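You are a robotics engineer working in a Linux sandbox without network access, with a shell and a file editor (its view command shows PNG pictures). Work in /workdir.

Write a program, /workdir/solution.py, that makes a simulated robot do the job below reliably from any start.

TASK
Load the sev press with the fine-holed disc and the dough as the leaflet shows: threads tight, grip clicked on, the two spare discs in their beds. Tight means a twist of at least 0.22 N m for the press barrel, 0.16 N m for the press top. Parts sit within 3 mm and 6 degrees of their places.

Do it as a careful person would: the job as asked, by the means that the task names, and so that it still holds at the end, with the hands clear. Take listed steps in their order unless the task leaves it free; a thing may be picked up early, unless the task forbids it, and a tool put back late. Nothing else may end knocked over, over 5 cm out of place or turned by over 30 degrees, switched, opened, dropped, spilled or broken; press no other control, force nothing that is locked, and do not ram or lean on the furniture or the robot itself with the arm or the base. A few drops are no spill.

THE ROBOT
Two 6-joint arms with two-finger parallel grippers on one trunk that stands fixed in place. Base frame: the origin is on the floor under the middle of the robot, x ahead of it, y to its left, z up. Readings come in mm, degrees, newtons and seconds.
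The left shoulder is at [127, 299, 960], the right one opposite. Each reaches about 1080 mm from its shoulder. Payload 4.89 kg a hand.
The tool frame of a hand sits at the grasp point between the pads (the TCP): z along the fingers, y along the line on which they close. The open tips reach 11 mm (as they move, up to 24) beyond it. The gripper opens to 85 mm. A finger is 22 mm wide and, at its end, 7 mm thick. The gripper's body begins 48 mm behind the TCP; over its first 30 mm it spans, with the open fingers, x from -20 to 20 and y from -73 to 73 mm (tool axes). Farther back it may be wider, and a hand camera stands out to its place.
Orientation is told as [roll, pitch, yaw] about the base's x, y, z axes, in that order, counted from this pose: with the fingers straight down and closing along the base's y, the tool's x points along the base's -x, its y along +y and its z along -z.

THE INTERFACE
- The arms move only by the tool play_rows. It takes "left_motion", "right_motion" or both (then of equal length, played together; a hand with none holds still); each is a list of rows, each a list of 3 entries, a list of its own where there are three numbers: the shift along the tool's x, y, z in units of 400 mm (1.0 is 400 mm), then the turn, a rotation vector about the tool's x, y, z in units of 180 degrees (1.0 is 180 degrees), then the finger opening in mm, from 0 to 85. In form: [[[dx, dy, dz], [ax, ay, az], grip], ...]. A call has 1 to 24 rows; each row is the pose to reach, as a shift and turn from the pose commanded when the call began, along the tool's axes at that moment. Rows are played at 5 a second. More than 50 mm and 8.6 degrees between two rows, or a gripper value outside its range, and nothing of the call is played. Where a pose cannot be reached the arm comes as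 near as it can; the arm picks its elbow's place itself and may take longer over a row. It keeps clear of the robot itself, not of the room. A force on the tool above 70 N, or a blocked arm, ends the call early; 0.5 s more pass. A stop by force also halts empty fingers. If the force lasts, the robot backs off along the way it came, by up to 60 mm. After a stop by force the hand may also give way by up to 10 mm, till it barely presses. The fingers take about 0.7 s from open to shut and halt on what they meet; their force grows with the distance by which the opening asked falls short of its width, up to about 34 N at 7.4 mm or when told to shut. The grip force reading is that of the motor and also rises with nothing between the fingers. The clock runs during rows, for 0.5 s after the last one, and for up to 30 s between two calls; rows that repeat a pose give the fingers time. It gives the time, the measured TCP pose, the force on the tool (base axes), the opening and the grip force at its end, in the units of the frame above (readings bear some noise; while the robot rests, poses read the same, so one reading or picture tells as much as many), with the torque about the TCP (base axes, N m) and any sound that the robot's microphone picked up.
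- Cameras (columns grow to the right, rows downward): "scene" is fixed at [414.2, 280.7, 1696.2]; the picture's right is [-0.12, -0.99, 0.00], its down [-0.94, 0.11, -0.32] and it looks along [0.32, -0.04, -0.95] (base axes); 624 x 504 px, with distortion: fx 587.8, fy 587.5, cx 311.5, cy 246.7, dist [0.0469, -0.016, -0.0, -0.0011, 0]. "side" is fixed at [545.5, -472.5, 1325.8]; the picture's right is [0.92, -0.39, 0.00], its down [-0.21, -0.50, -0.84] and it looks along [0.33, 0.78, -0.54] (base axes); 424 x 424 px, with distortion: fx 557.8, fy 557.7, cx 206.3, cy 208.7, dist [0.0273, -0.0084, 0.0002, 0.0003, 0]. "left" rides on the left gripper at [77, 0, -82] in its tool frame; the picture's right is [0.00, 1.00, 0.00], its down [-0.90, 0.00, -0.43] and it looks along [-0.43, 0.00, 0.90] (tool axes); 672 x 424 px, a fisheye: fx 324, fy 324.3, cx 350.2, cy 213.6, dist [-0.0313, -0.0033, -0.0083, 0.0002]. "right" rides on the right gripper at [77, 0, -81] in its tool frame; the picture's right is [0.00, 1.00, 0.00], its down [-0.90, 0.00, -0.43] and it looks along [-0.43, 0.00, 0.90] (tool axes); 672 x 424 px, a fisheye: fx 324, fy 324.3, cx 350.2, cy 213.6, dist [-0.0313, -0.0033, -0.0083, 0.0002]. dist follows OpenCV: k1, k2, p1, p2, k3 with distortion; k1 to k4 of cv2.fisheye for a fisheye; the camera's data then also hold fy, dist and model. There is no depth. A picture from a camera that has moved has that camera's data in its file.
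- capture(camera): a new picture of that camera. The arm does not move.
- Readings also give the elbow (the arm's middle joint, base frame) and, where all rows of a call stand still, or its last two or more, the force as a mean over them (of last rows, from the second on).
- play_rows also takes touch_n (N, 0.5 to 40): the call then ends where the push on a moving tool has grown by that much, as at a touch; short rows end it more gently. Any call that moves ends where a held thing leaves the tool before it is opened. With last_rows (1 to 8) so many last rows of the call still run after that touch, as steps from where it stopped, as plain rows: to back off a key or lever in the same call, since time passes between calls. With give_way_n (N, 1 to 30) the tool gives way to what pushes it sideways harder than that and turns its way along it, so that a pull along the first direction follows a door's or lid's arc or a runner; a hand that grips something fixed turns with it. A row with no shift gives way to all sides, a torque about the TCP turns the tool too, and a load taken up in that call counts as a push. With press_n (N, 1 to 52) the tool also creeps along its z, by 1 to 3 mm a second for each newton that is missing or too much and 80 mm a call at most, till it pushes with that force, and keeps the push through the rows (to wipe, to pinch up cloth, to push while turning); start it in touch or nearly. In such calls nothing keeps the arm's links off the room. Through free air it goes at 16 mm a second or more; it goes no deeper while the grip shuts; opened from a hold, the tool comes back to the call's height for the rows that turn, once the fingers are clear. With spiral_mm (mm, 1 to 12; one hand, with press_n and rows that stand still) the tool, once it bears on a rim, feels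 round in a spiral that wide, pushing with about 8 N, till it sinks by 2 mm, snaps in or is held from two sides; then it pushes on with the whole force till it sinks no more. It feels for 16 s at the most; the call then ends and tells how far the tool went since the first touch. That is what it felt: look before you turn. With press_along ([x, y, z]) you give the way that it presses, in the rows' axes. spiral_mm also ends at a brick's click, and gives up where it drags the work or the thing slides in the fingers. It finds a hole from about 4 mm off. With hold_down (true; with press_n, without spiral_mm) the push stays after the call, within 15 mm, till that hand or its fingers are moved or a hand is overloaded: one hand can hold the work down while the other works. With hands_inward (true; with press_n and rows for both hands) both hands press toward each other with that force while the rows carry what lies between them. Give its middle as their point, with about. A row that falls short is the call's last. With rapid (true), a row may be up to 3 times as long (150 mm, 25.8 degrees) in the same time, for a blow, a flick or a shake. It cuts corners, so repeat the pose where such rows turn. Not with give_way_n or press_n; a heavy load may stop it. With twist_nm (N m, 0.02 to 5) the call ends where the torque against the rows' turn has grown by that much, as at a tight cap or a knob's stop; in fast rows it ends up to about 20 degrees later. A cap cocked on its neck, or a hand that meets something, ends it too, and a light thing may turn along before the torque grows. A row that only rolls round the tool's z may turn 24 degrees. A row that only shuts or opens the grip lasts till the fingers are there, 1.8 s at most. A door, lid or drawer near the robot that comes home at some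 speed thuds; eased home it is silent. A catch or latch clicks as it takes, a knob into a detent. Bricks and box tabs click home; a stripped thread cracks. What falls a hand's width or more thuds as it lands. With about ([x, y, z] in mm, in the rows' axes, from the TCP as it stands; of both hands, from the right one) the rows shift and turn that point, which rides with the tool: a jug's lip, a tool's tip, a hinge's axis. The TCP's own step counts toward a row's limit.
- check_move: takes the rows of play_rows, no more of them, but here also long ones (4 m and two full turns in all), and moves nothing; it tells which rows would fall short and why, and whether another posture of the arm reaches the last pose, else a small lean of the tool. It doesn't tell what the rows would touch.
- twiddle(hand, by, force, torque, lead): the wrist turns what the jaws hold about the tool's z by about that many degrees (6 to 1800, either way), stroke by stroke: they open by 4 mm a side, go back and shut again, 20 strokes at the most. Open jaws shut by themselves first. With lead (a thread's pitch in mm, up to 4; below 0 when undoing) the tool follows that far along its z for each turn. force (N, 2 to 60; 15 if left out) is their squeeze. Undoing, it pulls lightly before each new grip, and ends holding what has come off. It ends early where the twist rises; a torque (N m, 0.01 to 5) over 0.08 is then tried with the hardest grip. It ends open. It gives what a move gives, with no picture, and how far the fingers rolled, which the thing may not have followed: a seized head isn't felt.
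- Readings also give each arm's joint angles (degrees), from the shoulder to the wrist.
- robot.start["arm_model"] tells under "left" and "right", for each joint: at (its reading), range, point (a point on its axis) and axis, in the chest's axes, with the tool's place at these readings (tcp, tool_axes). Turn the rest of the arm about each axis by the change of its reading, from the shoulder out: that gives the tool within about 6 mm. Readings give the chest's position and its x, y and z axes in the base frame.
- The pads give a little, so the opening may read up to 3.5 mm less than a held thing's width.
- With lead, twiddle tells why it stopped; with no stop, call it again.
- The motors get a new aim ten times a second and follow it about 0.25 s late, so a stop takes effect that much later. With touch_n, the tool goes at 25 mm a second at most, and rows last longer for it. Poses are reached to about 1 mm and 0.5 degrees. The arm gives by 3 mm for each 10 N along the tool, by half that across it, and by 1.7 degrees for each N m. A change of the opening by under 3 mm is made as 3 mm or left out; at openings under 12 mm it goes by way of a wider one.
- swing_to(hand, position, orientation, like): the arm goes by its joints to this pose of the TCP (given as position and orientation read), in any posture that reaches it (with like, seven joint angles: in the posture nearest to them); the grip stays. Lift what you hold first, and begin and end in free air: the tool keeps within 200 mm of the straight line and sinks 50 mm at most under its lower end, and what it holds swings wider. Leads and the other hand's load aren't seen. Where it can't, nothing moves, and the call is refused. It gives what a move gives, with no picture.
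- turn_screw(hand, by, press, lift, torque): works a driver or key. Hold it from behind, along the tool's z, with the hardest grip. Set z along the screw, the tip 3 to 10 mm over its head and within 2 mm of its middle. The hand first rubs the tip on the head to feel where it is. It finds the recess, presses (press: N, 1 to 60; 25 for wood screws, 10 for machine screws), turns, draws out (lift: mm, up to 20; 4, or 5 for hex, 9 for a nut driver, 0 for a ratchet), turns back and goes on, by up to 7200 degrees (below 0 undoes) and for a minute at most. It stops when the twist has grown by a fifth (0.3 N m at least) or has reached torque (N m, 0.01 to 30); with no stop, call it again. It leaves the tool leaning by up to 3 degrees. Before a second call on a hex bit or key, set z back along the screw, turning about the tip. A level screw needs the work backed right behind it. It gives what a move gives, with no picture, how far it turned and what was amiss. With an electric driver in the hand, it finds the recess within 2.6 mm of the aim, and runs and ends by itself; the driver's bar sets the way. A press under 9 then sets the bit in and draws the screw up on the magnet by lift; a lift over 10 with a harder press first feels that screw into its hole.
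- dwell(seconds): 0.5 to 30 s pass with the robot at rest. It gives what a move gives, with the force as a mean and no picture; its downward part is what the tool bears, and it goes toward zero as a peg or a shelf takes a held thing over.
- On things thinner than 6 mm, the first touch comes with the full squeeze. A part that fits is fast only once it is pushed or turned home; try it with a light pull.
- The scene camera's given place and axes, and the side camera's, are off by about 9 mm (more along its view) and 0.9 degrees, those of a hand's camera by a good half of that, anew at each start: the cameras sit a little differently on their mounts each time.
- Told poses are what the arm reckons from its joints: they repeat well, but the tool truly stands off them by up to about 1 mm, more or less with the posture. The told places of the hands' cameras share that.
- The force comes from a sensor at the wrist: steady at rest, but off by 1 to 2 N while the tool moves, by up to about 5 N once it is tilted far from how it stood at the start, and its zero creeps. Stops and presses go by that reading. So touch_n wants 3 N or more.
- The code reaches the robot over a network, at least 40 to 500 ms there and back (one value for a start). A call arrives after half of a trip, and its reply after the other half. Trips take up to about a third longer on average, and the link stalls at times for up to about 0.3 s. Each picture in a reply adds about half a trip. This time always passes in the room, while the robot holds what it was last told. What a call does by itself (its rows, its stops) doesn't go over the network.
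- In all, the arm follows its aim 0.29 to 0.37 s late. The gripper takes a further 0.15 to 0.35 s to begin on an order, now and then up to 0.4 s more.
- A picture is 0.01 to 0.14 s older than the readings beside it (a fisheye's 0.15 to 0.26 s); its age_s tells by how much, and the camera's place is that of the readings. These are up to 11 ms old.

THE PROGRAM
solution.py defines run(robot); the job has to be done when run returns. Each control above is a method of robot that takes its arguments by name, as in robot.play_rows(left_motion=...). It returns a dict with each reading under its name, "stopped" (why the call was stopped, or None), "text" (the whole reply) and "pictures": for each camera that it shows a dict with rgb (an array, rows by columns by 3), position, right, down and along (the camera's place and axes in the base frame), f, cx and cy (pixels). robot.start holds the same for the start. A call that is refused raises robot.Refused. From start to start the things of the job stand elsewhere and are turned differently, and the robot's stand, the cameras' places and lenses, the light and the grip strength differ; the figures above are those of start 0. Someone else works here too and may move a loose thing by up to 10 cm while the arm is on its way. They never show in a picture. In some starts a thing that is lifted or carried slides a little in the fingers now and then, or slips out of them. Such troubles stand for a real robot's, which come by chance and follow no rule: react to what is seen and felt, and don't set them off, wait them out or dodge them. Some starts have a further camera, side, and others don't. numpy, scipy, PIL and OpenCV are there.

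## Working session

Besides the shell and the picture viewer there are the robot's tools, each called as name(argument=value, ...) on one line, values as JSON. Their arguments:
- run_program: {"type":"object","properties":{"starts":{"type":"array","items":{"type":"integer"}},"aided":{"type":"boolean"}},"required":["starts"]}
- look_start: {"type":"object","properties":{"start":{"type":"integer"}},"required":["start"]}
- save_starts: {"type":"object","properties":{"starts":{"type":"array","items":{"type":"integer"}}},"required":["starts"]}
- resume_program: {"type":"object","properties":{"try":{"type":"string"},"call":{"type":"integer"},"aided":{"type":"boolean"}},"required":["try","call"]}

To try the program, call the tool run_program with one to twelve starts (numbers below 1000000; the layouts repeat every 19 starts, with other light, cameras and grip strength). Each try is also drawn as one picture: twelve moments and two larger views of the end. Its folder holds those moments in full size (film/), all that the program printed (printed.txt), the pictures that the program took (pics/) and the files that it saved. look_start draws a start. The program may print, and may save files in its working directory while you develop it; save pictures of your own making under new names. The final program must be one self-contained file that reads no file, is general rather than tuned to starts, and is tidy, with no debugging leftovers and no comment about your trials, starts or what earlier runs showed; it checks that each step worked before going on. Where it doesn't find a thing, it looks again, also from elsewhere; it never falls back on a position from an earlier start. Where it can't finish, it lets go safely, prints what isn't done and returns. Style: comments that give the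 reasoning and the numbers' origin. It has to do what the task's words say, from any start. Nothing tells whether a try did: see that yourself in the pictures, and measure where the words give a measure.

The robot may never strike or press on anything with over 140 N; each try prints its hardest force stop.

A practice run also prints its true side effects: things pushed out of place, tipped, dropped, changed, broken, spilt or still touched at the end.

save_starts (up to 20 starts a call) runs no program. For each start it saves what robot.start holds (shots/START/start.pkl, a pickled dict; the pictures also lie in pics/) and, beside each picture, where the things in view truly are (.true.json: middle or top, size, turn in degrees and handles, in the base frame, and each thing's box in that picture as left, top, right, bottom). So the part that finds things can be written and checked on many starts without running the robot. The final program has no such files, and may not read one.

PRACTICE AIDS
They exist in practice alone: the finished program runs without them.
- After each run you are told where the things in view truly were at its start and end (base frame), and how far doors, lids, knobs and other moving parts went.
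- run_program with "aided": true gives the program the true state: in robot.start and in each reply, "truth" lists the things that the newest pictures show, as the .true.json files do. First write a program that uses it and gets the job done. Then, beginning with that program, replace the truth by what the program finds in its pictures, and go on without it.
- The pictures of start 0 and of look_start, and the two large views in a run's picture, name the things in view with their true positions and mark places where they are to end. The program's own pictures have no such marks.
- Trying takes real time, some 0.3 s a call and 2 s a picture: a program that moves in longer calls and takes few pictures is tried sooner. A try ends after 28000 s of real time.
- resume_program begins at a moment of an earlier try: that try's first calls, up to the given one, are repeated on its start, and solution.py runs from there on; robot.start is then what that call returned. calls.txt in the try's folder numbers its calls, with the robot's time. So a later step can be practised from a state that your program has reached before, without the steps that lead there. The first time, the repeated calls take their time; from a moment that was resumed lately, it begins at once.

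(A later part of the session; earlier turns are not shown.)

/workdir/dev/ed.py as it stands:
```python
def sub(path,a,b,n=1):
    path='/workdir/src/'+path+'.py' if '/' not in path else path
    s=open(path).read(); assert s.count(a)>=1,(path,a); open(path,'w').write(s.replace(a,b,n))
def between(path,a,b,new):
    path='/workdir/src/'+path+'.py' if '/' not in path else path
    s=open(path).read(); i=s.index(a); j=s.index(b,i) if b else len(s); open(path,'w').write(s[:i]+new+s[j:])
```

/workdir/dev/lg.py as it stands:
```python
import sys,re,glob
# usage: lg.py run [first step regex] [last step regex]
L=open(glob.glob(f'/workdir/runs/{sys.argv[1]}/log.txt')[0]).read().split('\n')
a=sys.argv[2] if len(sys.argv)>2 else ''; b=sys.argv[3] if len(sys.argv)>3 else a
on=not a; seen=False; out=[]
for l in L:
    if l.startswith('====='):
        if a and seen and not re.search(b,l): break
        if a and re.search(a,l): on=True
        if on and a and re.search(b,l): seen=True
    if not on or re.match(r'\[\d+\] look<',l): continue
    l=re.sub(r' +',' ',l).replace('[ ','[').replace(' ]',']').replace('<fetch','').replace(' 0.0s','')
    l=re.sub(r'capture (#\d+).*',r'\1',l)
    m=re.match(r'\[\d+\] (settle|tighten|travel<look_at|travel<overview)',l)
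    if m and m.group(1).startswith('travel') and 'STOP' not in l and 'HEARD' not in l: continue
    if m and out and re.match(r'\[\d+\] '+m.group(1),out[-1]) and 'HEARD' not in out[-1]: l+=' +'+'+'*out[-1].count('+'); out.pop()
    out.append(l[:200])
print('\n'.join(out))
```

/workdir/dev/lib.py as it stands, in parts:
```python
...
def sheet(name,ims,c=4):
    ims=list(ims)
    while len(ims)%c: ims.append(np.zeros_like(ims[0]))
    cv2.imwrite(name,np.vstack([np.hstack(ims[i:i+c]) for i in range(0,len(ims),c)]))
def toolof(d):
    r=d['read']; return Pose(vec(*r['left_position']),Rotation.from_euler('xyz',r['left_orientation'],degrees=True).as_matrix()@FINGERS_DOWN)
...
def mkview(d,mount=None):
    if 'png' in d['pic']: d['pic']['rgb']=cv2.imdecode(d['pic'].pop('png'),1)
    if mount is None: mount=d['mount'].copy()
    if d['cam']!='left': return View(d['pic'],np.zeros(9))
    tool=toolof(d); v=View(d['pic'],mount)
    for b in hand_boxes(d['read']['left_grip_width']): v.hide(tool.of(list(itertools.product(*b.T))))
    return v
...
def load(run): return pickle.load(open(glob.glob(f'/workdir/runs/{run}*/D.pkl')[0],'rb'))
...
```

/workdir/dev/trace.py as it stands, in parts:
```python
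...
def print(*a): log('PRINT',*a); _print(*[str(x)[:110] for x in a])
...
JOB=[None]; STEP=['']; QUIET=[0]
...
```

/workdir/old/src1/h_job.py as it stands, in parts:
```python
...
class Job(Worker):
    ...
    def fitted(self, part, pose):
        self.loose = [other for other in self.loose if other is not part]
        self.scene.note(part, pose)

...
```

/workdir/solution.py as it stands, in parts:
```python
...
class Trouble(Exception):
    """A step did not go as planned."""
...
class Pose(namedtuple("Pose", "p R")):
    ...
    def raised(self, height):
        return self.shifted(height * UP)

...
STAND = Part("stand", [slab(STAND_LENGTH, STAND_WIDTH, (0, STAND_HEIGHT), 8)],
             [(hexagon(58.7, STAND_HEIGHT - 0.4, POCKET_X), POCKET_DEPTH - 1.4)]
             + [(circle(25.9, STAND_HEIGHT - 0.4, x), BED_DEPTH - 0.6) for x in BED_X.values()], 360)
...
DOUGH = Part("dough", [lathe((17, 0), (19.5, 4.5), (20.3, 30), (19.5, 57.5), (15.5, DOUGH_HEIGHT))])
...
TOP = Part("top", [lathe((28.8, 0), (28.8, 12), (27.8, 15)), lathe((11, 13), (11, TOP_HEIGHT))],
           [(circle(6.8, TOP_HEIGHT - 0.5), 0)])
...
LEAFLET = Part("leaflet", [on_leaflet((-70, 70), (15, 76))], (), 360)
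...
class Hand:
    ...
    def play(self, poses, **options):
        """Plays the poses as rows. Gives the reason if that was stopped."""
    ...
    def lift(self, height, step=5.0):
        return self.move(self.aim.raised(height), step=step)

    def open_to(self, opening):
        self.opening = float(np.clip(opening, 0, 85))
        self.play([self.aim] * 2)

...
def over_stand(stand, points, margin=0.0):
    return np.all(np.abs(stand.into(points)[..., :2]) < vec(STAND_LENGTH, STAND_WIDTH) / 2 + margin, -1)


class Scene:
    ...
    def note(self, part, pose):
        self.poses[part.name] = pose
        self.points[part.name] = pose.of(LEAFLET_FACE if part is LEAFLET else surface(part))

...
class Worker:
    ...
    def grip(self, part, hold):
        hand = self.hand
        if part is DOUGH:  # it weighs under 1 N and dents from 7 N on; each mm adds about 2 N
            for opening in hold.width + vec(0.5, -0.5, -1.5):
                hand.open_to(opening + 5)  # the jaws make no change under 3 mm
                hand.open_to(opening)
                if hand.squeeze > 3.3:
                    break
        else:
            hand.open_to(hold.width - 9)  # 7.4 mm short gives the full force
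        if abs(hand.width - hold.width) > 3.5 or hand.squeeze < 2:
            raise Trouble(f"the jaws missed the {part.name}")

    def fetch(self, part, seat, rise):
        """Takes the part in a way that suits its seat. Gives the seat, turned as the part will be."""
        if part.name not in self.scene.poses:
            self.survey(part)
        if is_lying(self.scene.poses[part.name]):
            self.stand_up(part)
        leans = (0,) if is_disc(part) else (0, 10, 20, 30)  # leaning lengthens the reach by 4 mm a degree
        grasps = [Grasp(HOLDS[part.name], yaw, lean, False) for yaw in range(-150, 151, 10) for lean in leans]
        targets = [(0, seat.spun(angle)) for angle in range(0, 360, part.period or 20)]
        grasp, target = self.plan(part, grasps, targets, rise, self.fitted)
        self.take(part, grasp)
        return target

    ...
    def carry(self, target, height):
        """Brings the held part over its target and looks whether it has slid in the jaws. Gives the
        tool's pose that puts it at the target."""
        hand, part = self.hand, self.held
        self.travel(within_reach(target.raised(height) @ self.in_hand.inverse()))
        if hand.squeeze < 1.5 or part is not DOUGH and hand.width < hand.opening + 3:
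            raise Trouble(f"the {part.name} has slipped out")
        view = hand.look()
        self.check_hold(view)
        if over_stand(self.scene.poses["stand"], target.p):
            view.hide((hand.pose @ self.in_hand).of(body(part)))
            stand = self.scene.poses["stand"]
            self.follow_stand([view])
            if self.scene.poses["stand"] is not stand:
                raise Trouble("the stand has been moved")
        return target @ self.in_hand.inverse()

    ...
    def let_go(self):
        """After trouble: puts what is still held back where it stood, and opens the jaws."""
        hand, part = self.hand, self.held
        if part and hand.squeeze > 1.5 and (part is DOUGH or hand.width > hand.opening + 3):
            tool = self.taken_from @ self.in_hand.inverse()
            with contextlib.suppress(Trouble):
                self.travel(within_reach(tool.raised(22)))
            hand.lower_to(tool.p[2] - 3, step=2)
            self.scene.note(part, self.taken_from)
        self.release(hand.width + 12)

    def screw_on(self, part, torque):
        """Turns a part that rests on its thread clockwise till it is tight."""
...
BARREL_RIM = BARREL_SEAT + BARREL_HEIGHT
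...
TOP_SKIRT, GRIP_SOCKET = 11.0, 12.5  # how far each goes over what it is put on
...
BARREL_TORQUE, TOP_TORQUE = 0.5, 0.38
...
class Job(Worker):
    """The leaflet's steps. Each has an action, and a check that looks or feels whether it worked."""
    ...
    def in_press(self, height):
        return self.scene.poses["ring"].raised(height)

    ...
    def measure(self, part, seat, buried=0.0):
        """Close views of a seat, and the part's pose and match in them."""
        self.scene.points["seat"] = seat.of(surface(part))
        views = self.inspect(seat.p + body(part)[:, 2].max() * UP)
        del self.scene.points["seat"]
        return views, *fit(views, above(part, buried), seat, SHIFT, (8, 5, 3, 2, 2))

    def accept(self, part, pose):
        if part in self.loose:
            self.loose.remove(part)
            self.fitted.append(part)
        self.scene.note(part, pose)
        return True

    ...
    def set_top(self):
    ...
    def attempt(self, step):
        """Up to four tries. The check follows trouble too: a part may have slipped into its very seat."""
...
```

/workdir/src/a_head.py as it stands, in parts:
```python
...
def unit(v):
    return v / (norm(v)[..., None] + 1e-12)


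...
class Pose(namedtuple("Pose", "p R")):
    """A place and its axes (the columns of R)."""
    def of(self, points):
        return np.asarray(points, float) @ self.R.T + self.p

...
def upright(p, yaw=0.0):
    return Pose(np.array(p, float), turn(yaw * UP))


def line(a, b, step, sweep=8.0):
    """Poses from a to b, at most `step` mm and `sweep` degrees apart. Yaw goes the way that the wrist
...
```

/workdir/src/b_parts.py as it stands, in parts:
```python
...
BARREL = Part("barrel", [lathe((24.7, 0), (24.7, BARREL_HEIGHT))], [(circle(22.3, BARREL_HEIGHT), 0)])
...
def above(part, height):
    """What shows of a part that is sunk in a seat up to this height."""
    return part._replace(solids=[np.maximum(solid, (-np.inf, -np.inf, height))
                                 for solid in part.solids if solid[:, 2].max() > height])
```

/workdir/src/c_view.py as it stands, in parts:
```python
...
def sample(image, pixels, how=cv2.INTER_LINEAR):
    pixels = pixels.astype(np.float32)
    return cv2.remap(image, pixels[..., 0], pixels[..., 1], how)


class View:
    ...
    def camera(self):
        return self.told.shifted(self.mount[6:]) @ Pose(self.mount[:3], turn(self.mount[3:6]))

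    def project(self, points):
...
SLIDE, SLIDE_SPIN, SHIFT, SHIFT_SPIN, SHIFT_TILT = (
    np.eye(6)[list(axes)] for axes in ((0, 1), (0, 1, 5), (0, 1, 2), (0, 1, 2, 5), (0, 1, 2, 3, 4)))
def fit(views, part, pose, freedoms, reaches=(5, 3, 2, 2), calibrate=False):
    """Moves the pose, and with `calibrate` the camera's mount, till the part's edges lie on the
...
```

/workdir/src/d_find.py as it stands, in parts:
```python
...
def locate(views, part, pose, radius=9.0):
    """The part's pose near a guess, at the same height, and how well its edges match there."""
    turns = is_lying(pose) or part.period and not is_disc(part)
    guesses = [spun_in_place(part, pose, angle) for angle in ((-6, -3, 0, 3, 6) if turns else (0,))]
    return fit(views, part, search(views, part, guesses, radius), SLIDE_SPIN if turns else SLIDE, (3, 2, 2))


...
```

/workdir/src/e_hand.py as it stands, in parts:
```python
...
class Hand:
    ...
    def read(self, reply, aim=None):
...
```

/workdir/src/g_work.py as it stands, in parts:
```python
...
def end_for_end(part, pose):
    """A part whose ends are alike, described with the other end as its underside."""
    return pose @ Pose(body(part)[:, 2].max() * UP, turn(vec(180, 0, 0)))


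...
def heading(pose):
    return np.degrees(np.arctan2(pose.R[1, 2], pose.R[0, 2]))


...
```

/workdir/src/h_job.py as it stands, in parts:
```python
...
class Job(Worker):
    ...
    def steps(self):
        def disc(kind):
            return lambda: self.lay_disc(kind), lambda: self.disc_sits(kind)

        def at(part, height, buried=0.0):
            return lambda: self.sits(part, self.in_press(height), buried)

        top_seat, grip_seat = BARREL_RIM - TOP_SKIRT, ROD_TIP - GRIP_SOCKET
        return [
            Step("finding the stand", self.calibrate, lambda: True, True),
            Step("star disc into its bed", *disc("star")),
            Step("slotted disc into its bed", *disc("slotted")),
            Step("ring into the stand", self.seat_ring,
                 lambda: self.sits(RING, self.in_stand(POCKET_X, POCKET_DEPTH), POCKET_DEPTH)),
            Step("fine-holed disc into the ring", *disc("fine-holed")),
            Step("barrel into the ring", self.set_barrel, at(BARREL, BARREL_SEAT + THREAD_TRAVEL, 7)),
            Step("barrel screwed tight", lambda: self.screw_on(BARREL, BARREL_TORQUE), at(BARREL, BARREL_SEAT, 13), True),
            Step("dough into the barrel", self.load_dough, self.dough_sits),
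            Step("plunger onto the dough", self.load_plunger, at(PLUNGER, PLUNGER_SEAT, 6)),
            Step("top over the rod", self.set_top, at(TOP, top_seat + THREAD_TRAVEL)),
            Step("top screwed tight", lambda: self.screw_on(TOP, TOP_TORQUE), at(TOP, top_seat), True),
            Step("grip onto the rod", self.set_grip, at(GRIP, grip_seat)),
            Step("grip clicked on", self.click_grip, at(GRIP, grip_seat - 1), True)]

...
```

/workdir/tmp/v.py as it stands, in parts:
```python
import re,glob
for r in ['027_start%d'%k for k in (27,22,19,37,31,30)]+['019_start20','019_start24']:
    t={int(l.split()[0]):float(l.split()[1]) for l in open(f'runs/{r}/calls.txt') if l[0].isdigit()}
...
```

View /workdir/tmp/a.png

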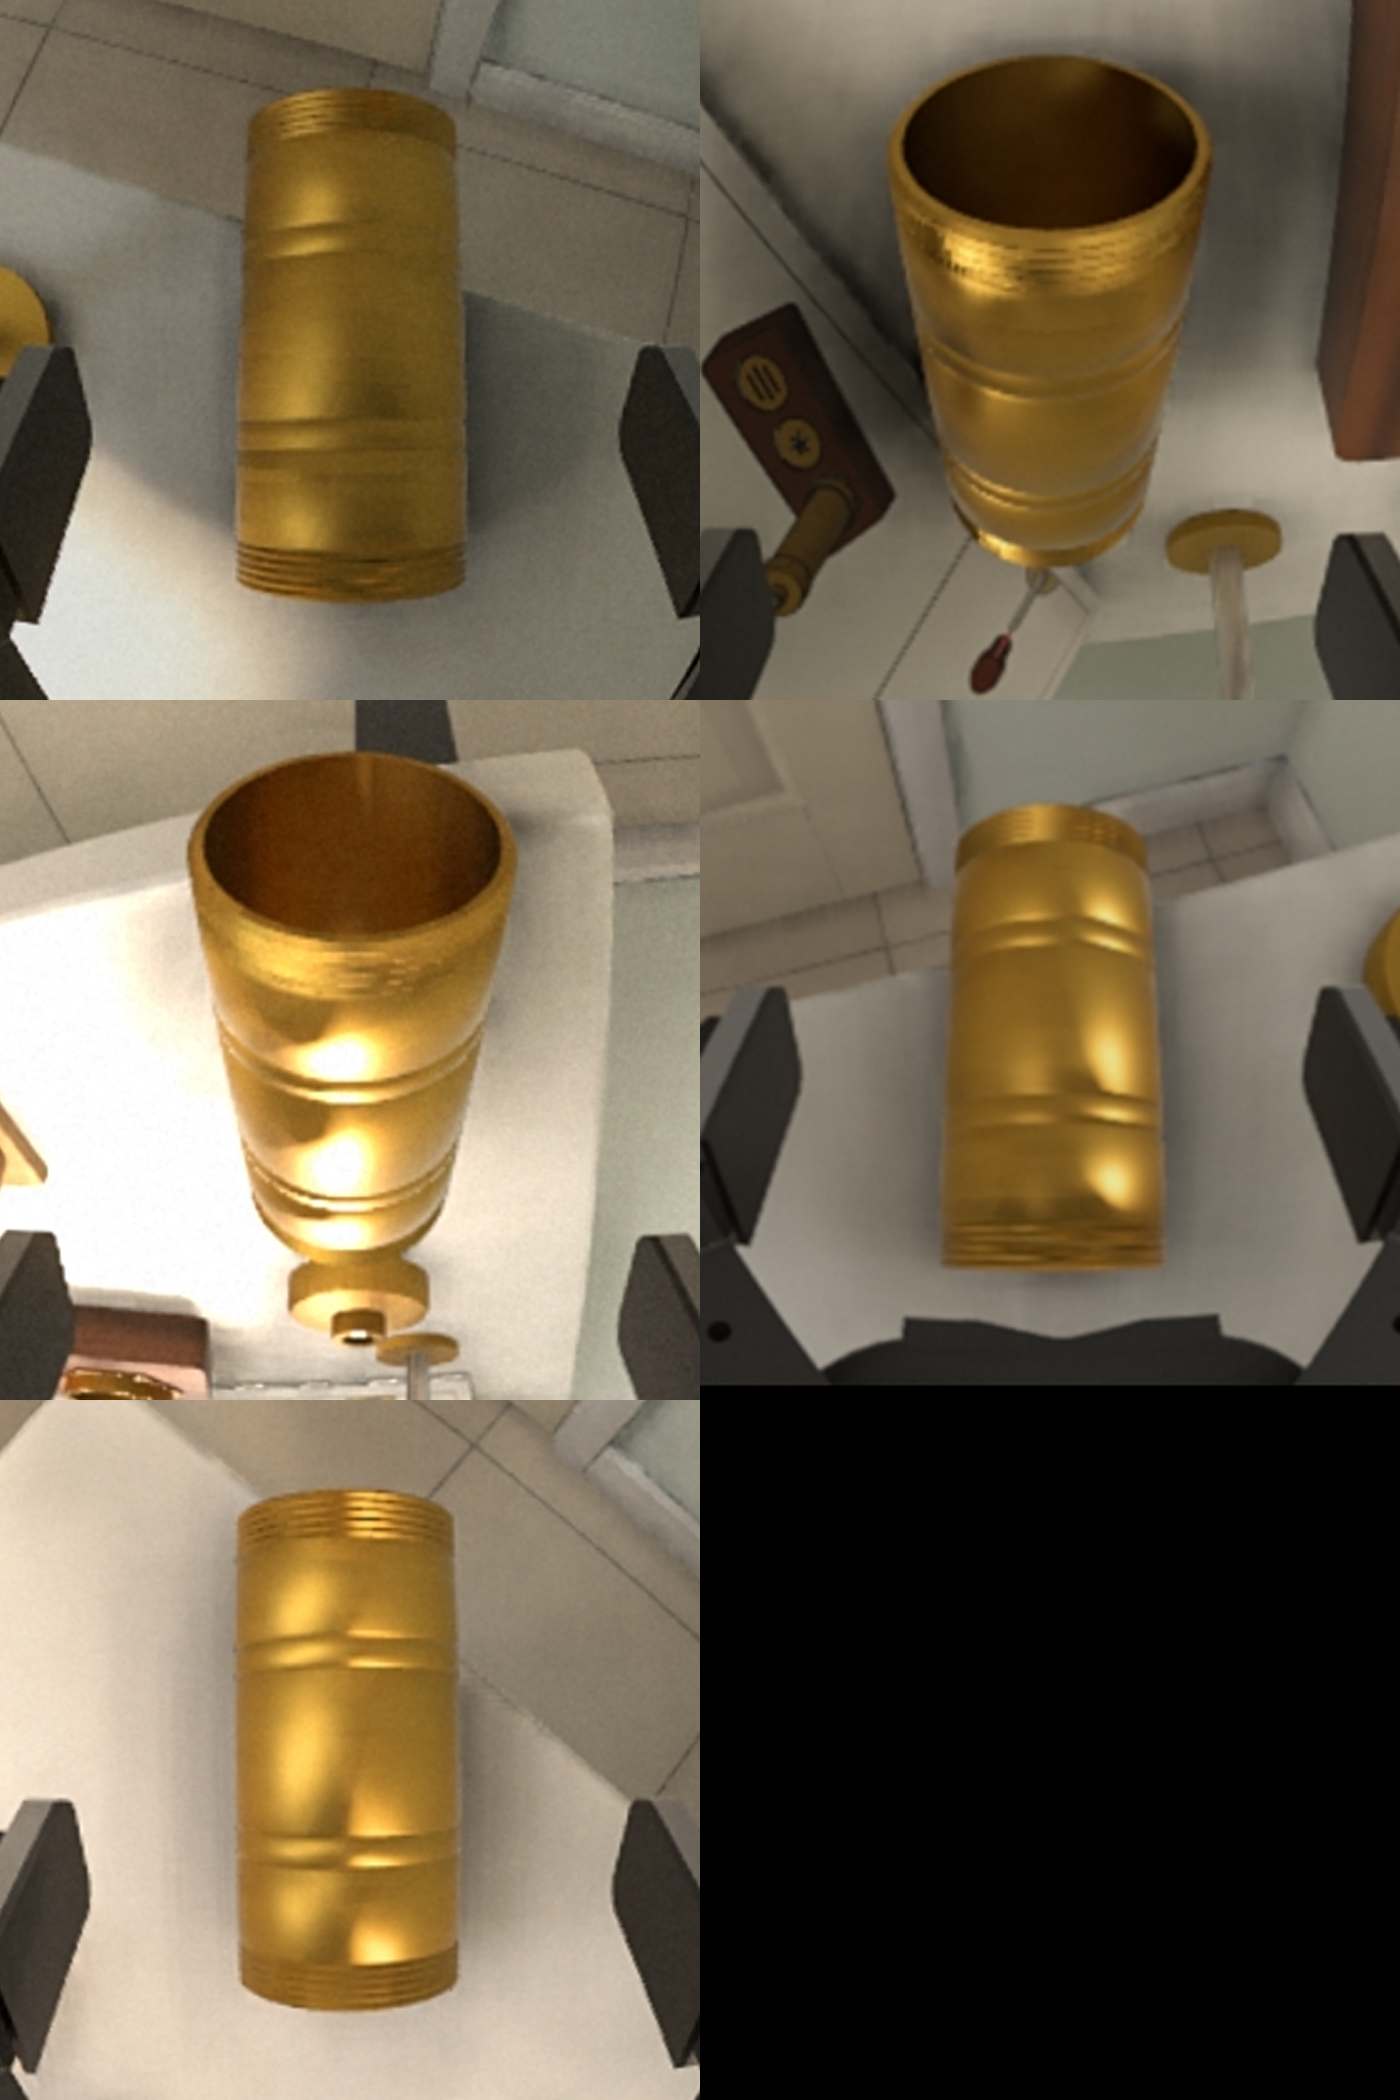

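```bash
cd /workdir && grep -h "> plan barrel" runs/027_start{31,27,19,22,37}/log.txt runs/019_start2{0,4}/log.txt | grep " 60 " | cut -c1-120; cat > tmp/a.py <<'E'
exec(open('/workdir/dev/lib.py').read())
ims=[]
for run in ('027_start31','027_start27','027_start19','027_start22','027_start37'):
    D=load(run)
    for i,d in enumerate(D):
        t=d['truth'].get('press barrel')
        if t and d['step']=='barrel into the ring' and 'take' in d['who'] and 45<t['tilt']<135:
            v=mkview(d); pose,m=locate([v],BARREL,Pose(*d['poses']['barrel']))
            pose,m=fit([v],BARREL,pose,SHIFT_SPIN,(2,2,2))
            n=D[i+1]; up=(toolof(d).R@Pose(*n['in_hand']).R)[:,2]
            if n['truth']['press barrel']['tilt']>90: up=-up
            if up@pose.R[:,2]<0: pose=end_for_end(BARREL,pose)
            print(run,t['yaw'],heading(pose),m)
            ax=pose.R[:,2]; e=v.camera.p-pose.p; e=unit(e-ax*(e@ax)); f=np.cross(ax,e)
            z,a=np.meshgrid(np.arange(-5,110,.1),np.radians(np.arange(-55,55,.6)))
            P=pose.p+z[...,None]*ax+24.7*(np.cos(a)[...,None]*e+np.sin(a)[...,None]*f)
            im=np.clip(sample(d['pic']['rgb'].astype(np.float32),v.project(P),cv2.INTER_CUBIC),0,255).astype(np.uint8)[...,::-1].copy()
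            for k in range(0,106,5): cv2.line(im,(50+k*10,0),(50+k*10,12 if k%10==0 else 6),(255,0,0),1)
            ims.append(im)
sheet('/workdir/tmp/a.png',ims,1)
E
python3 tmp/a.py
```

```text
027_start31 -74.0 108.2809606367351 0.9193548387096774
027_start27 70.0 70.41766585147951 0.8008474576271186
027_start19 -13.0 167.09250849690358 0.8408488063660478
027_start22 -107.0 -106.28745786257478 0.9032258064516129
027_start37 -50.0 -49.653905104329176 0.9598393574297188
```

View /workdir/tmp/a.png

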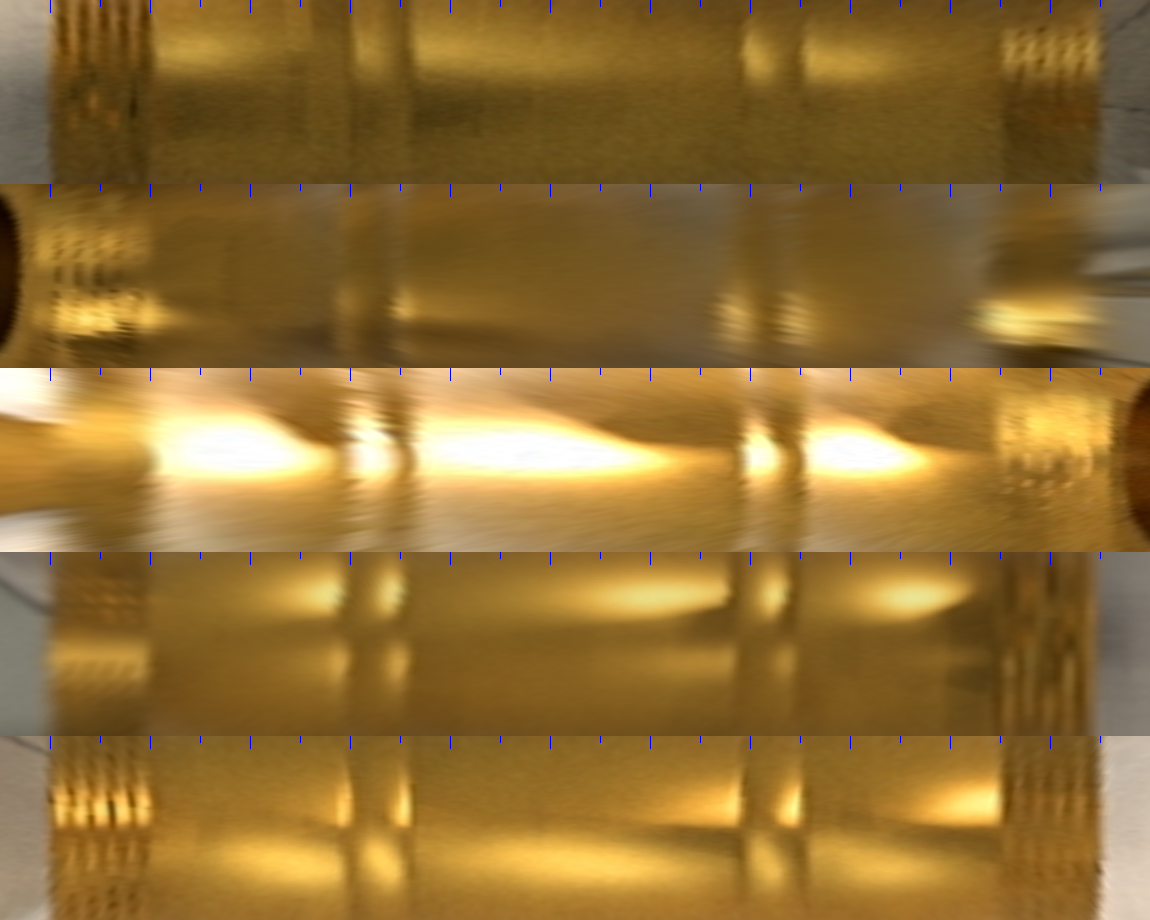

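```bash
cd /workdir && cat dev/xbase.py dev/x.sh dev/build.sh dev/ed.py; cat dev/x4.py; python3 dev/lg.py 027_start27 "barrel screwed" "dough" | cut -c1-150 | sed -n 28,60p
```

```text
np.set_printoptions(precision=1,suppress=True,linewidth=250)
_read=Hand.read
def _r(self,reply,aim=None):
    self.reply=reply; _read(self,reply,aim)
Hand.read=_r
def tr(robot,names=('potato dough roll','plunger','wooden palm grip'),cam='left'):
    T={t['name']:t for t in robot.capture(camera=cam).get('truth') or []}
    return [(T[n]['centre']) if n in T else None for n in names]
def st(h): return 't%.1f %s F%s w%.1f %.1f %s %s'%(h.reply['time'],h.pose.p,h.force,h.width,h.squeeze,h.reply.get('heard') or '',(h.reply.get('stopped') or '')[:70])
cd /workdir; cat src/[a-h]_*.py dev/xbase.py dev/$1.py > solution.py; python3 -m py_compile solution.py
cd /workdir; cat src/[a-h]_*.py > solution.py; [ "$1" = dbg ] && cat dev/trace.py >> solution.py; python3 -m pyflakes solution.py 2>/dev/null; python3 -m py_compile solution.py; wc -l solution.py
def sub(path,a,b,n=1):
    path='/workdir/src/'+path+'.py' if '/' not in path else path
    s=open(path).read(); assert s.count(a)>=1,(path,a); open(path,'w').write(s.replace(a,b,n))
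def between(path,a,b,new):
    path='/workdir/src/'+path+'.py' if '/' not in path else path
    s=open(path).read(); i=s.index(a); j=s.index(b,i) if b else len(s); open(path,'w').write(s[:i]+new+s[j:])
def run(robot):
    h=Hand(robot,'left'); home=h.pose; rng=np.random.default_rng(2); out=[]; bad=0
    def r(): return '%.1f/%.1f'%(h.width,h.squeeze)+('STOP'+h.stopped[14:17] if h.stopped else '')
    for i in range(30):
        h.opening=42; h.move(home.spun(rng.uniform(-90,90)).shifted(rng.uniform(-.7,.7,3)),sweep=8); z=h.aim; s='%4d '%z.yaw
        h.opening=33.8
        h.play([z.raised(1)]*2); s+=r()
        h.play([z.raised(k) for k in (3,6,6,6,6,6,6)]); s+='^'+r()
        print(s); bad+='STOP' in s
        h.move(z.raised(1.5),step=4); h.open_to(85)
        if bad>2: break
    robot.capture(camera='left')
[190] lift<screw_on [822.3 284.7 862.4] [0. -0.2 -100.] F [-0.2 -0.1 -1.1] T -0.02 w 64.0 0.1 
[193] settle<screw_on [822.1 285.8 863.2] [-0.1 -0.1 149.8] F [-0.1 -0.4 -0.5] T -0.01 w 64.0 0.2  ++
[194] open_to<grip [822.2 285.8 863.1] [-0.1 -0.1 149.8] F [0.3 -0.3 -0.6] T 0.0 w 48.8 33.3 
[195] screw_on [822.5 286. 862.6] [-0.2 -0.1 63.1] F [0.1 0.6 -0.6] T -0.03 w 49.2 34.1 STOP stopped in row 17 (left hand): the torque grew by the amo
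[197] tighten<screw_on [823.5 285.8 862.6] [-0.1 -0.1 57.1] F [1. 0.1 -0.7] T 0.76 w 49.2 33.5  +
[198] open_to<screw_on [823.4 285.8 862.6] [-0.1 -0.1 55.5] F [1.4 -0.7 -1.1] T -0.01 w 64.0 0.0 
[199] lift<screw_on [823.3 285.5 865.7] [-0.2 -0.1 55.5] F [0.6 0.3 -1.3] T -0.04 w 64.0 0.0 
 > screw_on barrel 0.50 -> None 0.3s
[202] #32
 TRUE press barrel [823.0, 285.0, 820.0] -132.0 180 [767.0, 872.0]
[205] #33
 > fit [2] barrel <[822.2 285.1 766.2] y-99.8 t0.0> (8 5 3 2 2) -> (<[822.8 284.7 766.5] y-99.8 t0.0> 0.90)
===== dough into the barrel t=443
 > plan dough [124] [18] 51 [6] -> (G(0,0,0) <[822.8 284.7 840.2] y0.2 t0.0>) 0.2s
[206] travel<take [755.8 43.3 841.5] [0.2 0. 0.] F [-0.2 -0.4 -0.5] T 0.0 w 84.8 0.1 
[208] #34
 > locate [1] dough <[755.8 43.6 739.4] y-0.0 t0.0> -> (<[756. 43.7 739.4] y-0.0 t0.0> 0.91)
[209] take [755.9 43.3 841.6] [0.2 -0.1 0.] F [-0.1 -0.5 -0.2] T 0.0 w 56.8 0.1 
[210] take [756.1 43.5 804.6] [0.2 -0.1 0.] F [-0.1 -0.2 -0.6] T -0.02 w 56.8 0.1 
[211] take [756.2 43.9 800.7] [0.2 -0.1 0.] F [0. 0. 0.4] T -0.02 w 56.8 0.1 
[212] open_to<grip [756.2 43.9 800.7] [-0.3 0. 0.] F [0.1 -0.2 0.1] T -0.02 w 48.4 0.1 STOP stopped in row 2 (left hand): the held thing left the tool
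[213] open_to<grip [756.2 43.7 800.6] [-0.3 0. 0.] F [-0.1 -0.3 -0.1] T -0.02 w 34.4 0.1 STOP stopped in row 2 (left hand): the held thing left the to
[214] open_to<grip [756.3 43.7 800.8] [-0.3 0. 0.] F [-0.1 -0.2 -0.1] T -0.02 w 37.6 0.0 
[215] open_to<grip [756.3 43.7 800.9] [-0.3 0. 0.] F [-0.1 -0.2 0.3] T -0.01 w 32.8 0.5 
[216] open_to<grip [756.3 43.7 800.9] [-0.3 0. 0.] F [-0.2 -0.5 -0.1] T -0.02 w 36.8 0.0 
[217] open_to<grip [756.2 43.7 800.3] [-0.3 0. 0.] F [-0.1 -0.3 0.2] T -0.01 w 32.0 1.3 STOP stopped in row 2 (left hand): the held thing left the too
PRINT dough into the barrel: the jaws missed the dough
[218] open_to<release [756.2 43.6 800.3] [-0.4 0. 0.] F [0. -0.4 -0.3] T -0.01 w 43.6 0.0 
[221] #35
[224] #36
 > fit [2] barrel <[822.8 284.7 766.2] y-99.8 t0.0> (8 5 3 2 2) -> (<[822.6 284.8 766.6] y-99.8 t0.0> 0.90)
[227] #37
 > fit [1] dough's end <[822.6 284.8 766.2] y-99.8 t0.0> (4 3 2) -> (<[821. 284.6 766.2] y-99.8 t0.0> 0.33)
```

```bash
cd /workdir && cat > dev/rs.py <<'E'
# usage: rs.py RUN CALL STEP [experiment]: builds a solution.py that goes on from that step
import sys,pickle,os,numpy as np
run,call,step=sys.argv[1],int(sys.argv[2]),sys.argv[3]
D=[d for d in pickle.load(open(f'/workdir/runs/{run}/D.pkl','rb')) if d['n']<=call][-1]
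os.system('sh /workdir/dev/build.sh dbg')
poses={k:(np.asarray(p).tolist(),np.asarray(R).tolist()) for k,(p,R) in D['poses'].items()}
stub=f'''
def resumed(robot):
    job=Job(robot); JOB[0]=job
    job.hand.mount[:]={D['mount'].tolist()}; job.hand.frame_offsets=[job.hand.mount[6:].copy()]*20
    poses={poses}
    parts={{p.name:p for p in job.loose+[STAND,LEAFLET]}}
    for k,(p,R) in poses.items(): job.scene.note(parts[k],Pose(np.array(p),np.array(R)))
    job.scene.table=poses['stand'][0][2]
    for p in list(job.loose):
        if p.name in poses and over_stand(job.scene.poses['stand'],job.scene.poses[p.name].p): job.loose.remove(p); job.fitted.append(p)
    steps=job.steps()
    while {step!r} not in steps[0].name: steps.pop(0)
    return job,steps
def _run(robot):
    job,steps=resumed(robot)
    while steps and job.attempt(steps[0]): steps.pop(0)
    print('left',[s.name for s in steps])
'''
if len(sys.argv)>4: stub+=open(f'/workdir/dev/{sys.argv[4]}.py').read()
open('/workdir/solution.py','a').write(stub)
E
cat > tmp/e.py <<'E'
exec(open('/workdir/dev/ed.py').read())
between('g_work','        if part is DOUGH:  # it weighs','    def fetch','''        if part is DOUGH:  # about 3.5 N, half of what dents it; the short last stroke keeps the jaws slow
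            hand.open_to(42.5)
            hand.opening = 33.8
            hand.play([hand.aim.raised(1)] * 2)
        else:
            hand.open_to(hold.width - 9)  # 7.4 mm short gives the full force
        if hand.stopped or abs(hand.width - hold.width) > 3.5 or hand.squeeze < 1:
            raise Trouble(f"the jaws missed the {part.name}")

''')
sub('g_work','hand.squeeze < 1.5','hand.squeeze < 1')
sub('g_work','hand.squeeze > 1.5','hand.squeeze > 1')
E
python3 tmp/e.py
cat > dev/y1.py <<'E'
def _run(robot):
    job,steps=resumed(robot)
    job.hand.lift(45)
    for s in steps[:2]:
        if not job.attempt(s): return
    job.set_top()
    seat=job.in_press(BARREL_RIM-TOP_SKIRT+3)
    _,pose,m=job.measure(TOP,seat); print('top',pose.p,m)
    job.accept(TOP,pose.raised(.7))
    job.screw_on(TOP,TOP_TORQUE)
    job.measure(TOP,seat)
E
python3 dev/rs.py 027_start27 211 dough y1
```

```text
1463 solution.py
```

resume_program(try="027_start27", call=211, aided=true)

```text
start 27: the program ran to its end; ended at 966 s after 231 calls; force stops 0; side effects: sev plunger is still touched; picture: runs/049_start27/film.png
truly, at the start (base frame, mm): sev press stand middle [812.0, 225.0, 754.0], turned -100.0 degrees; six-sided ring middle [716.0, 443.0, 749.0], turned 10.0 degrees; fine-holed disc middle [689.0, 213.0, 761.0], turned -80.0 degrees; potato dough roll middle [756.0, 44.0, 770.0], turned 19.0 degrees; plunger middle [917.0, 410.0, 795.0], turned 60.0 degrees; star disc middle [702.0, 137.0, 761.0], turned -80.0 degrees; slotted disc middle [675.0, 290.0, 761.0], turned -80.0 degrees; press barrel middle [930.0, 260.0, 765.0], turned 70.0 degrees; press top middle [810.0, 409.0, 753.0], turned -175.0 degrees; wooden palm grip middle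 [658.0, -7.0, 759.0], turned -165.0 degrees; disc board middle [689.0, 213.0, 750.0], turned -80.0 degrees; steel saucer middle [857.0, 50.0, 745.0], turned 180.0 degrees; folded blue t-shirt middle [825.0, -178.0, 771.0], turned -89.0 degrees; folded blue t-shirt middle [823.0, -175.0, 750.0], turned -91.0 degrees
truly, at the end (base frame, mm): sev press stand middle [812.0, 225.0, 754.0], turned -100.0 degrees; six-sided ring middle [823.0, 285.0, 770.0], turned 16.0 degrees; potato dough roll middle [823.0, 283.0, 795.0], turned 14.0 degrees; plunger middle [823.0, 285.0, 878.0], turned 37.0 degrees; star disc middle [811.0, 219.0, 765.0], turned -100.0 degrees; slotted disc middle [800.0, 157.0, 765.0], turned -99.0 degrees; press barrel middle [823.0, 285.0, 820.0], turned -134.0 degrees; press top middle [823.0, 285.0, 873.0], turned -129.0 degrees; wooden palm grip middle [658.0, -7.0, 759.0], turned -165.0 degrees; disc board middle [689.0, 213.0, 750.0], turned -80.0 degrees; sev press leaflet middle [1071.0, 240.0, 873.0], turned -90.0 degrees; steel saucer middle [857.0, 50.0, 745.0], turned 180.0 degrees
top [823.  284.3 859.8] 0.6573033707865169
Traceback (most recent call last):
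  File "solution.py", line 1461, in run
    try: _run(robot)
         ~~~~^^^^^^^
  File "solution.py", line 1490, in _run
    job.screw_on(TOP,TOP_TORQUE)
    ~~~~~~~~~~~~^^^^^^^^^^^^^^^^
  File "solution.py", line 1445, in w
    try: r=f(*a,**k)
           ~^^^^^^^^
  File "solution.py", line 1095, in screw_on
    raise Trouble(f"the {part.name} does not tighten")
<run_path>.Trouble: the top does not tighten
```

```bash
cd /workdir; python3 dev/lg.py 049_start27 "plunger" | grep -v "^\[[0-9]*\] \(#\|open_to\|lift\|settle\|take\)" | cut -c1-140 | head -70
```

```text
===== plunger onto the dough t=506
 > plan plunger [124] [18] 22 [7] -> (G(0,0,0) <[822.8 284.6 869.2] y0.2 t0.0>) 0.1s
[27] travel<take [916.9 410.3 891.3] [-0.1 0.2 -0.1] F [-0.5 -0.3 -0.4] T -0.01 w 84.8 0.1 
 > locate [1] plunger <[916.8 410.4 739.4] y-0.0 t0.0> -> (<[917.3 410.3 739.4] y-0.0 t0.0> 0.77)
[35] travel<carry [823. 284.4 1000.7] [0.4 0.1 -0.1] F [-0.1 -1. -2.3] T -0.03 w 12.0 24.8 
 TRUE plunger [823.0, 285.0, 946.0] 60.0 0 [891.0, 1001.0]
 > check_hold -> (<[823. 284.7 890.9] y0.0 t0.0> <[823.7 284.5 889.6] y-0.0 t0.3> 0.91)
 > locate [1] stand <[811.8 223.8 739.4] y-99.8 t0.0> -> (<[812.3 224.9 739.4] y-100.0 t0.0> 0.98)
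[39] lower_to<insert [823.1 284.6 979.6] [0.4 0. -0.1] F [-0.3 -0.3 -0.1] T -0.01 w 12.0 24.2 touch
 > insert <[822.9 284.5 978.9] y0.1 t179.6> 2.40 -> True
[40] lower_to<load_plunger [823. 284.2 940.3] [0.4 -0.2 -0.1] F [0.5 -0.6 8.7] T -0.02 w 12.0 24.6 
[41] lower_to<load_plunger [823.1 284.2 935.2] [0.4 -0.2 -0.1] F [0.3 -0.3 10.] T 0.0 w 12.0 24.5 
 TRUE plunger [823.0, 285.0, 881.0] 60.0 0 [826.0, 936.0]
 > fit [2] plunger <[822.8 284.6 826.2] y-99.8 t0.0> (8 5 3 2 2) -> (<[822.8 284.3 826.] y-99.8 t0.0> 0.84)
 > plan top [124] [18] 86.00 [8] -> (G(0,0,0) <[822.8 284.3 866.2] y0.2 t0.0>) 0.1s
[50] travel<take [809.1 408.6 807.5] [-0.1 0.1 0.3] F [-0.3 -0.4 -0.4] T -0.01 w 85.2 0.0 
 > locate [1] top <[809.4 408.6 739.4] y-0.0 t0.0> -> (<[809.3 408.6 739.4] y-0.0 t0.0> 0.92)
[58] travel<carry [821.9 284.4 980.7] [-0.1 0.1 -0.2] F [-0.4 -0.1 -1.1] T -0.01 w 57.6 29.0 
 TRUE press top [823.0, 284.0, 965.0] -175.0 0 [952.0, 978.0]
 > check_hold -> (<[822.7 284.6 951.7] y-0.0 t0.0> <[821.7 284.3 952.4] y-0.0 t0.6> 0.97)
 > locate [1] stand <[811.8 223.8 739.4] y-99.8 t0.0> -> (<[812.2 225.1 739.4] y-99.9 t0.0> 1.00)
[62] lower_to<insert [822. 284.6 940.7] [-0.1 0.1 -0.2] F [-0.3 0. -1.5] T 0.0 w 57.6 29.4 
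 > insert <[822. 284.4 944.2] y-0.0 t179.9> 10 -> False
[63] lower_to<set_top [822.2 284.4 904.4] [-0.1 0.1 -0.2] F [0.1 -0.7 -1.] T -0.01 w 57.6 29.8 
[65] lower_to<insert [822.3 284.4 892.1] [-0.1 0.1 0.3] F [-0.1 -0.9 -1.] T -0.01 w 57.6 29.0 
 > insert <[822. 284.4 895.2] y-0.0 t179.9> 5.00 -> False
 TRUE press top [823.0, 284.0, 873.0] -175.0 0 [860.0, 886.0]
 > fit [2] top <[822.8 284.3 863.2] y-99.8 t0.0> (8 5 3 2 2) -> (<[823. 284.3 859.8] y-99.8 t0.0> 0.66)
PRINT top [823. 284.3 859.8] 0.6573033707865169
[73] travel<screw_on [822.8 284. 934.1] [-0.1 0. 111.2] F [-0.4 -0.7 -0.8] T -0.01 w 72.0 0.2 
[74] travel<screw_on [822.9 284.5 934.1] [0. 0. 150.] F [-0.8 -0.5 -0.8] T -0.01 w 72.0 0.0 
[75] screw_on<_run [822.9 284.3 892.3] [0. 0. 150.] F [0. -1.5 -0.3] T 0.0 w 72.0 0.1 
[78] screw_on<_run [822.9 284.3 887.5] [0. -0.3 7.5] F [-2.3 -0.6 5.3] T 0.11 w 57.2 29.2 
[79] screw_on<_run [823.4 284.3 887.3] [0. 0.1 -100.2] F [-1.1 1. 5.3] T 0.1 w 57.2 29.1 
[85] screw_on<_run [823.2 284.2 887.2] [0.1 0. 7.3] F [1.5 -0.5 5.2] T 0.06 w 57.6 28.4 
[86] screw_on<_run [823.5 284. 886.9] [0.1 0.2 -99.7] F [-1.4 -0.3 5.] T 0.09 w 57.2 27.3 
[92] screw_on<_run [822.8 284.2 887.2] [0. -0.1 7.6] F [-1.4 -1.2 6.7] T 0.09 w 58.0 28.6 
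[93] screw_on<_run [822.9 284.4 887.1] [0. 0. -99.8] F [-0.1 -0.9 4.5] T 0.08 w 58.0 29.1 
[99] screw_on<_run [823.2 284.3 887.2] [0. -0.1 7.8] F [0.3 -0.4 0.3] T -0.02 w 57.2 28.6 STOP stopped in row 24 (left hand): the torque gre
[140] tighten<screw_on [823.4 284.1 887.6] [0. 0. -156.1] F [-0.3 -0.9 2.] T 0.04 w 57.2 28.8  ++++++++++++++++++++++++++++++++++++++++
[147] screw_on<_run [823. 283.9 887.] [-0.1 0.1 88.] F [-0.2 -1.3 0.9] T -0.02 w 58.0 29.2 STOP stopped in row 12 (left hand): the torque gr
[208] tighten<screw_on [822.9 284.3 887.5] [0.2 -0.1 -155.6] F [-0.4 -2.1 1.6] T 0.03 w 58.0 29.2  +++++++++++++++++++++++++++++++++++++++++
[214] screw_on<_run [823.6 284.5 887.3] [0. 0. 7.6] F [-0.8 -0.6 5.4] T 0.09 w 58.0 29.0 
[215] screw_on<_run [823.4 284.2 886.9] [0.1 0.1 -99.8] F [1.3 -1.4 5.5] T 0.08 w 58.0 30.2 
[221] screw_on<_run [823.2 284.8 886.] [-0.1 0. 7.6] F [0.5 -0.9 7.1] T 0.1 w 57.2 28.7 
[222] screw_on<_run [822.8 284.3 885.8] [0. 0. -99.6] F [0.2 -0.4 4.9] T 0.1 w 57.2 29.0 
[228] screw_on<_run [822.9 285. 885.] [0. 0. 7.8] F [1.1 -0.2 6.2] T 0.07 w 58.0 29.2 
[229] screw_on<_run [823. 285.1 884.6] [0. -0.2 -99.7] F [0.8 -0.2 3.9] T 0.06 w 58.0 29.2 
Traceback (most recent call last):
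 File "solution.py", line 1461, in run
 try: _run(robot)
 ~~~~^^^^^^^
 File "solution.py", line 1490, in _run
 job.screw_on(TOP,TOP_TORQUE)
 ~~~~~~~~~~~~^^^^^^^^^^^^^^^^
 File "solution.py", line 1445, in w
 try: r=f(*a,**k)
 ~^^^^^^^^
 File "solution.py", line 1095, in screw_on
 raise Trouble(f"the {part.name} does not tighten")
<run_path>.Trouble: the top does not tighten
```

```bash
cd /workdir && cat > tmp/a.py <<'E'
exec(open('/workdir/dev/lib.py').read())
ims=[]
for run in ('027_start31','027_start27','027_start19','027_start22','027_start37','019_start20'):
    D=load(run)
    for i,d in enumerate(D):
        t=d['truth'].get('press barrel')
        if t and d['step']=='barrel screwed tight':
            v=mkview(d); pose=upright((*t['centre'][:2],766.2)); pose,m=fit([v],above(BARREL,13),pose,SHIFT)
            x,y=np.meshgrid(*[np.arange(-180,180)/6]*2); A=upright(pose.p,toolof(d).yaw)
            im=np.clip(1.3*sample(d['pic']['rgb'].astype(np.float32),v.project(A.of(np.stack([-y,-x,0*x+105],-1))),cv2.INTER_CUBIC),0,255).astype(np.uint8)[...,::-1].copy()
            cv2.putText(im,'%s t%d'%(run[-2:],t['tilt']),(3,15),0,.5,(255,255,255)); ims.append(im)
sheet('/workdir/tmp/a.png',ims,4)
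E
python3 tmp/a.py; ls tmp | head -80
```

```text
P10cam.pkl
P10tcp.pkl
a.png
a.py
a.txt
b.png
b.txt
d3
e.py
m.png
m1.py
m2.py
m3.py
m4.py
sc0.png
sc12.png
sc18.png
sc6.png
t1.py
t2.py
t3.py
t4.py
v.py
```

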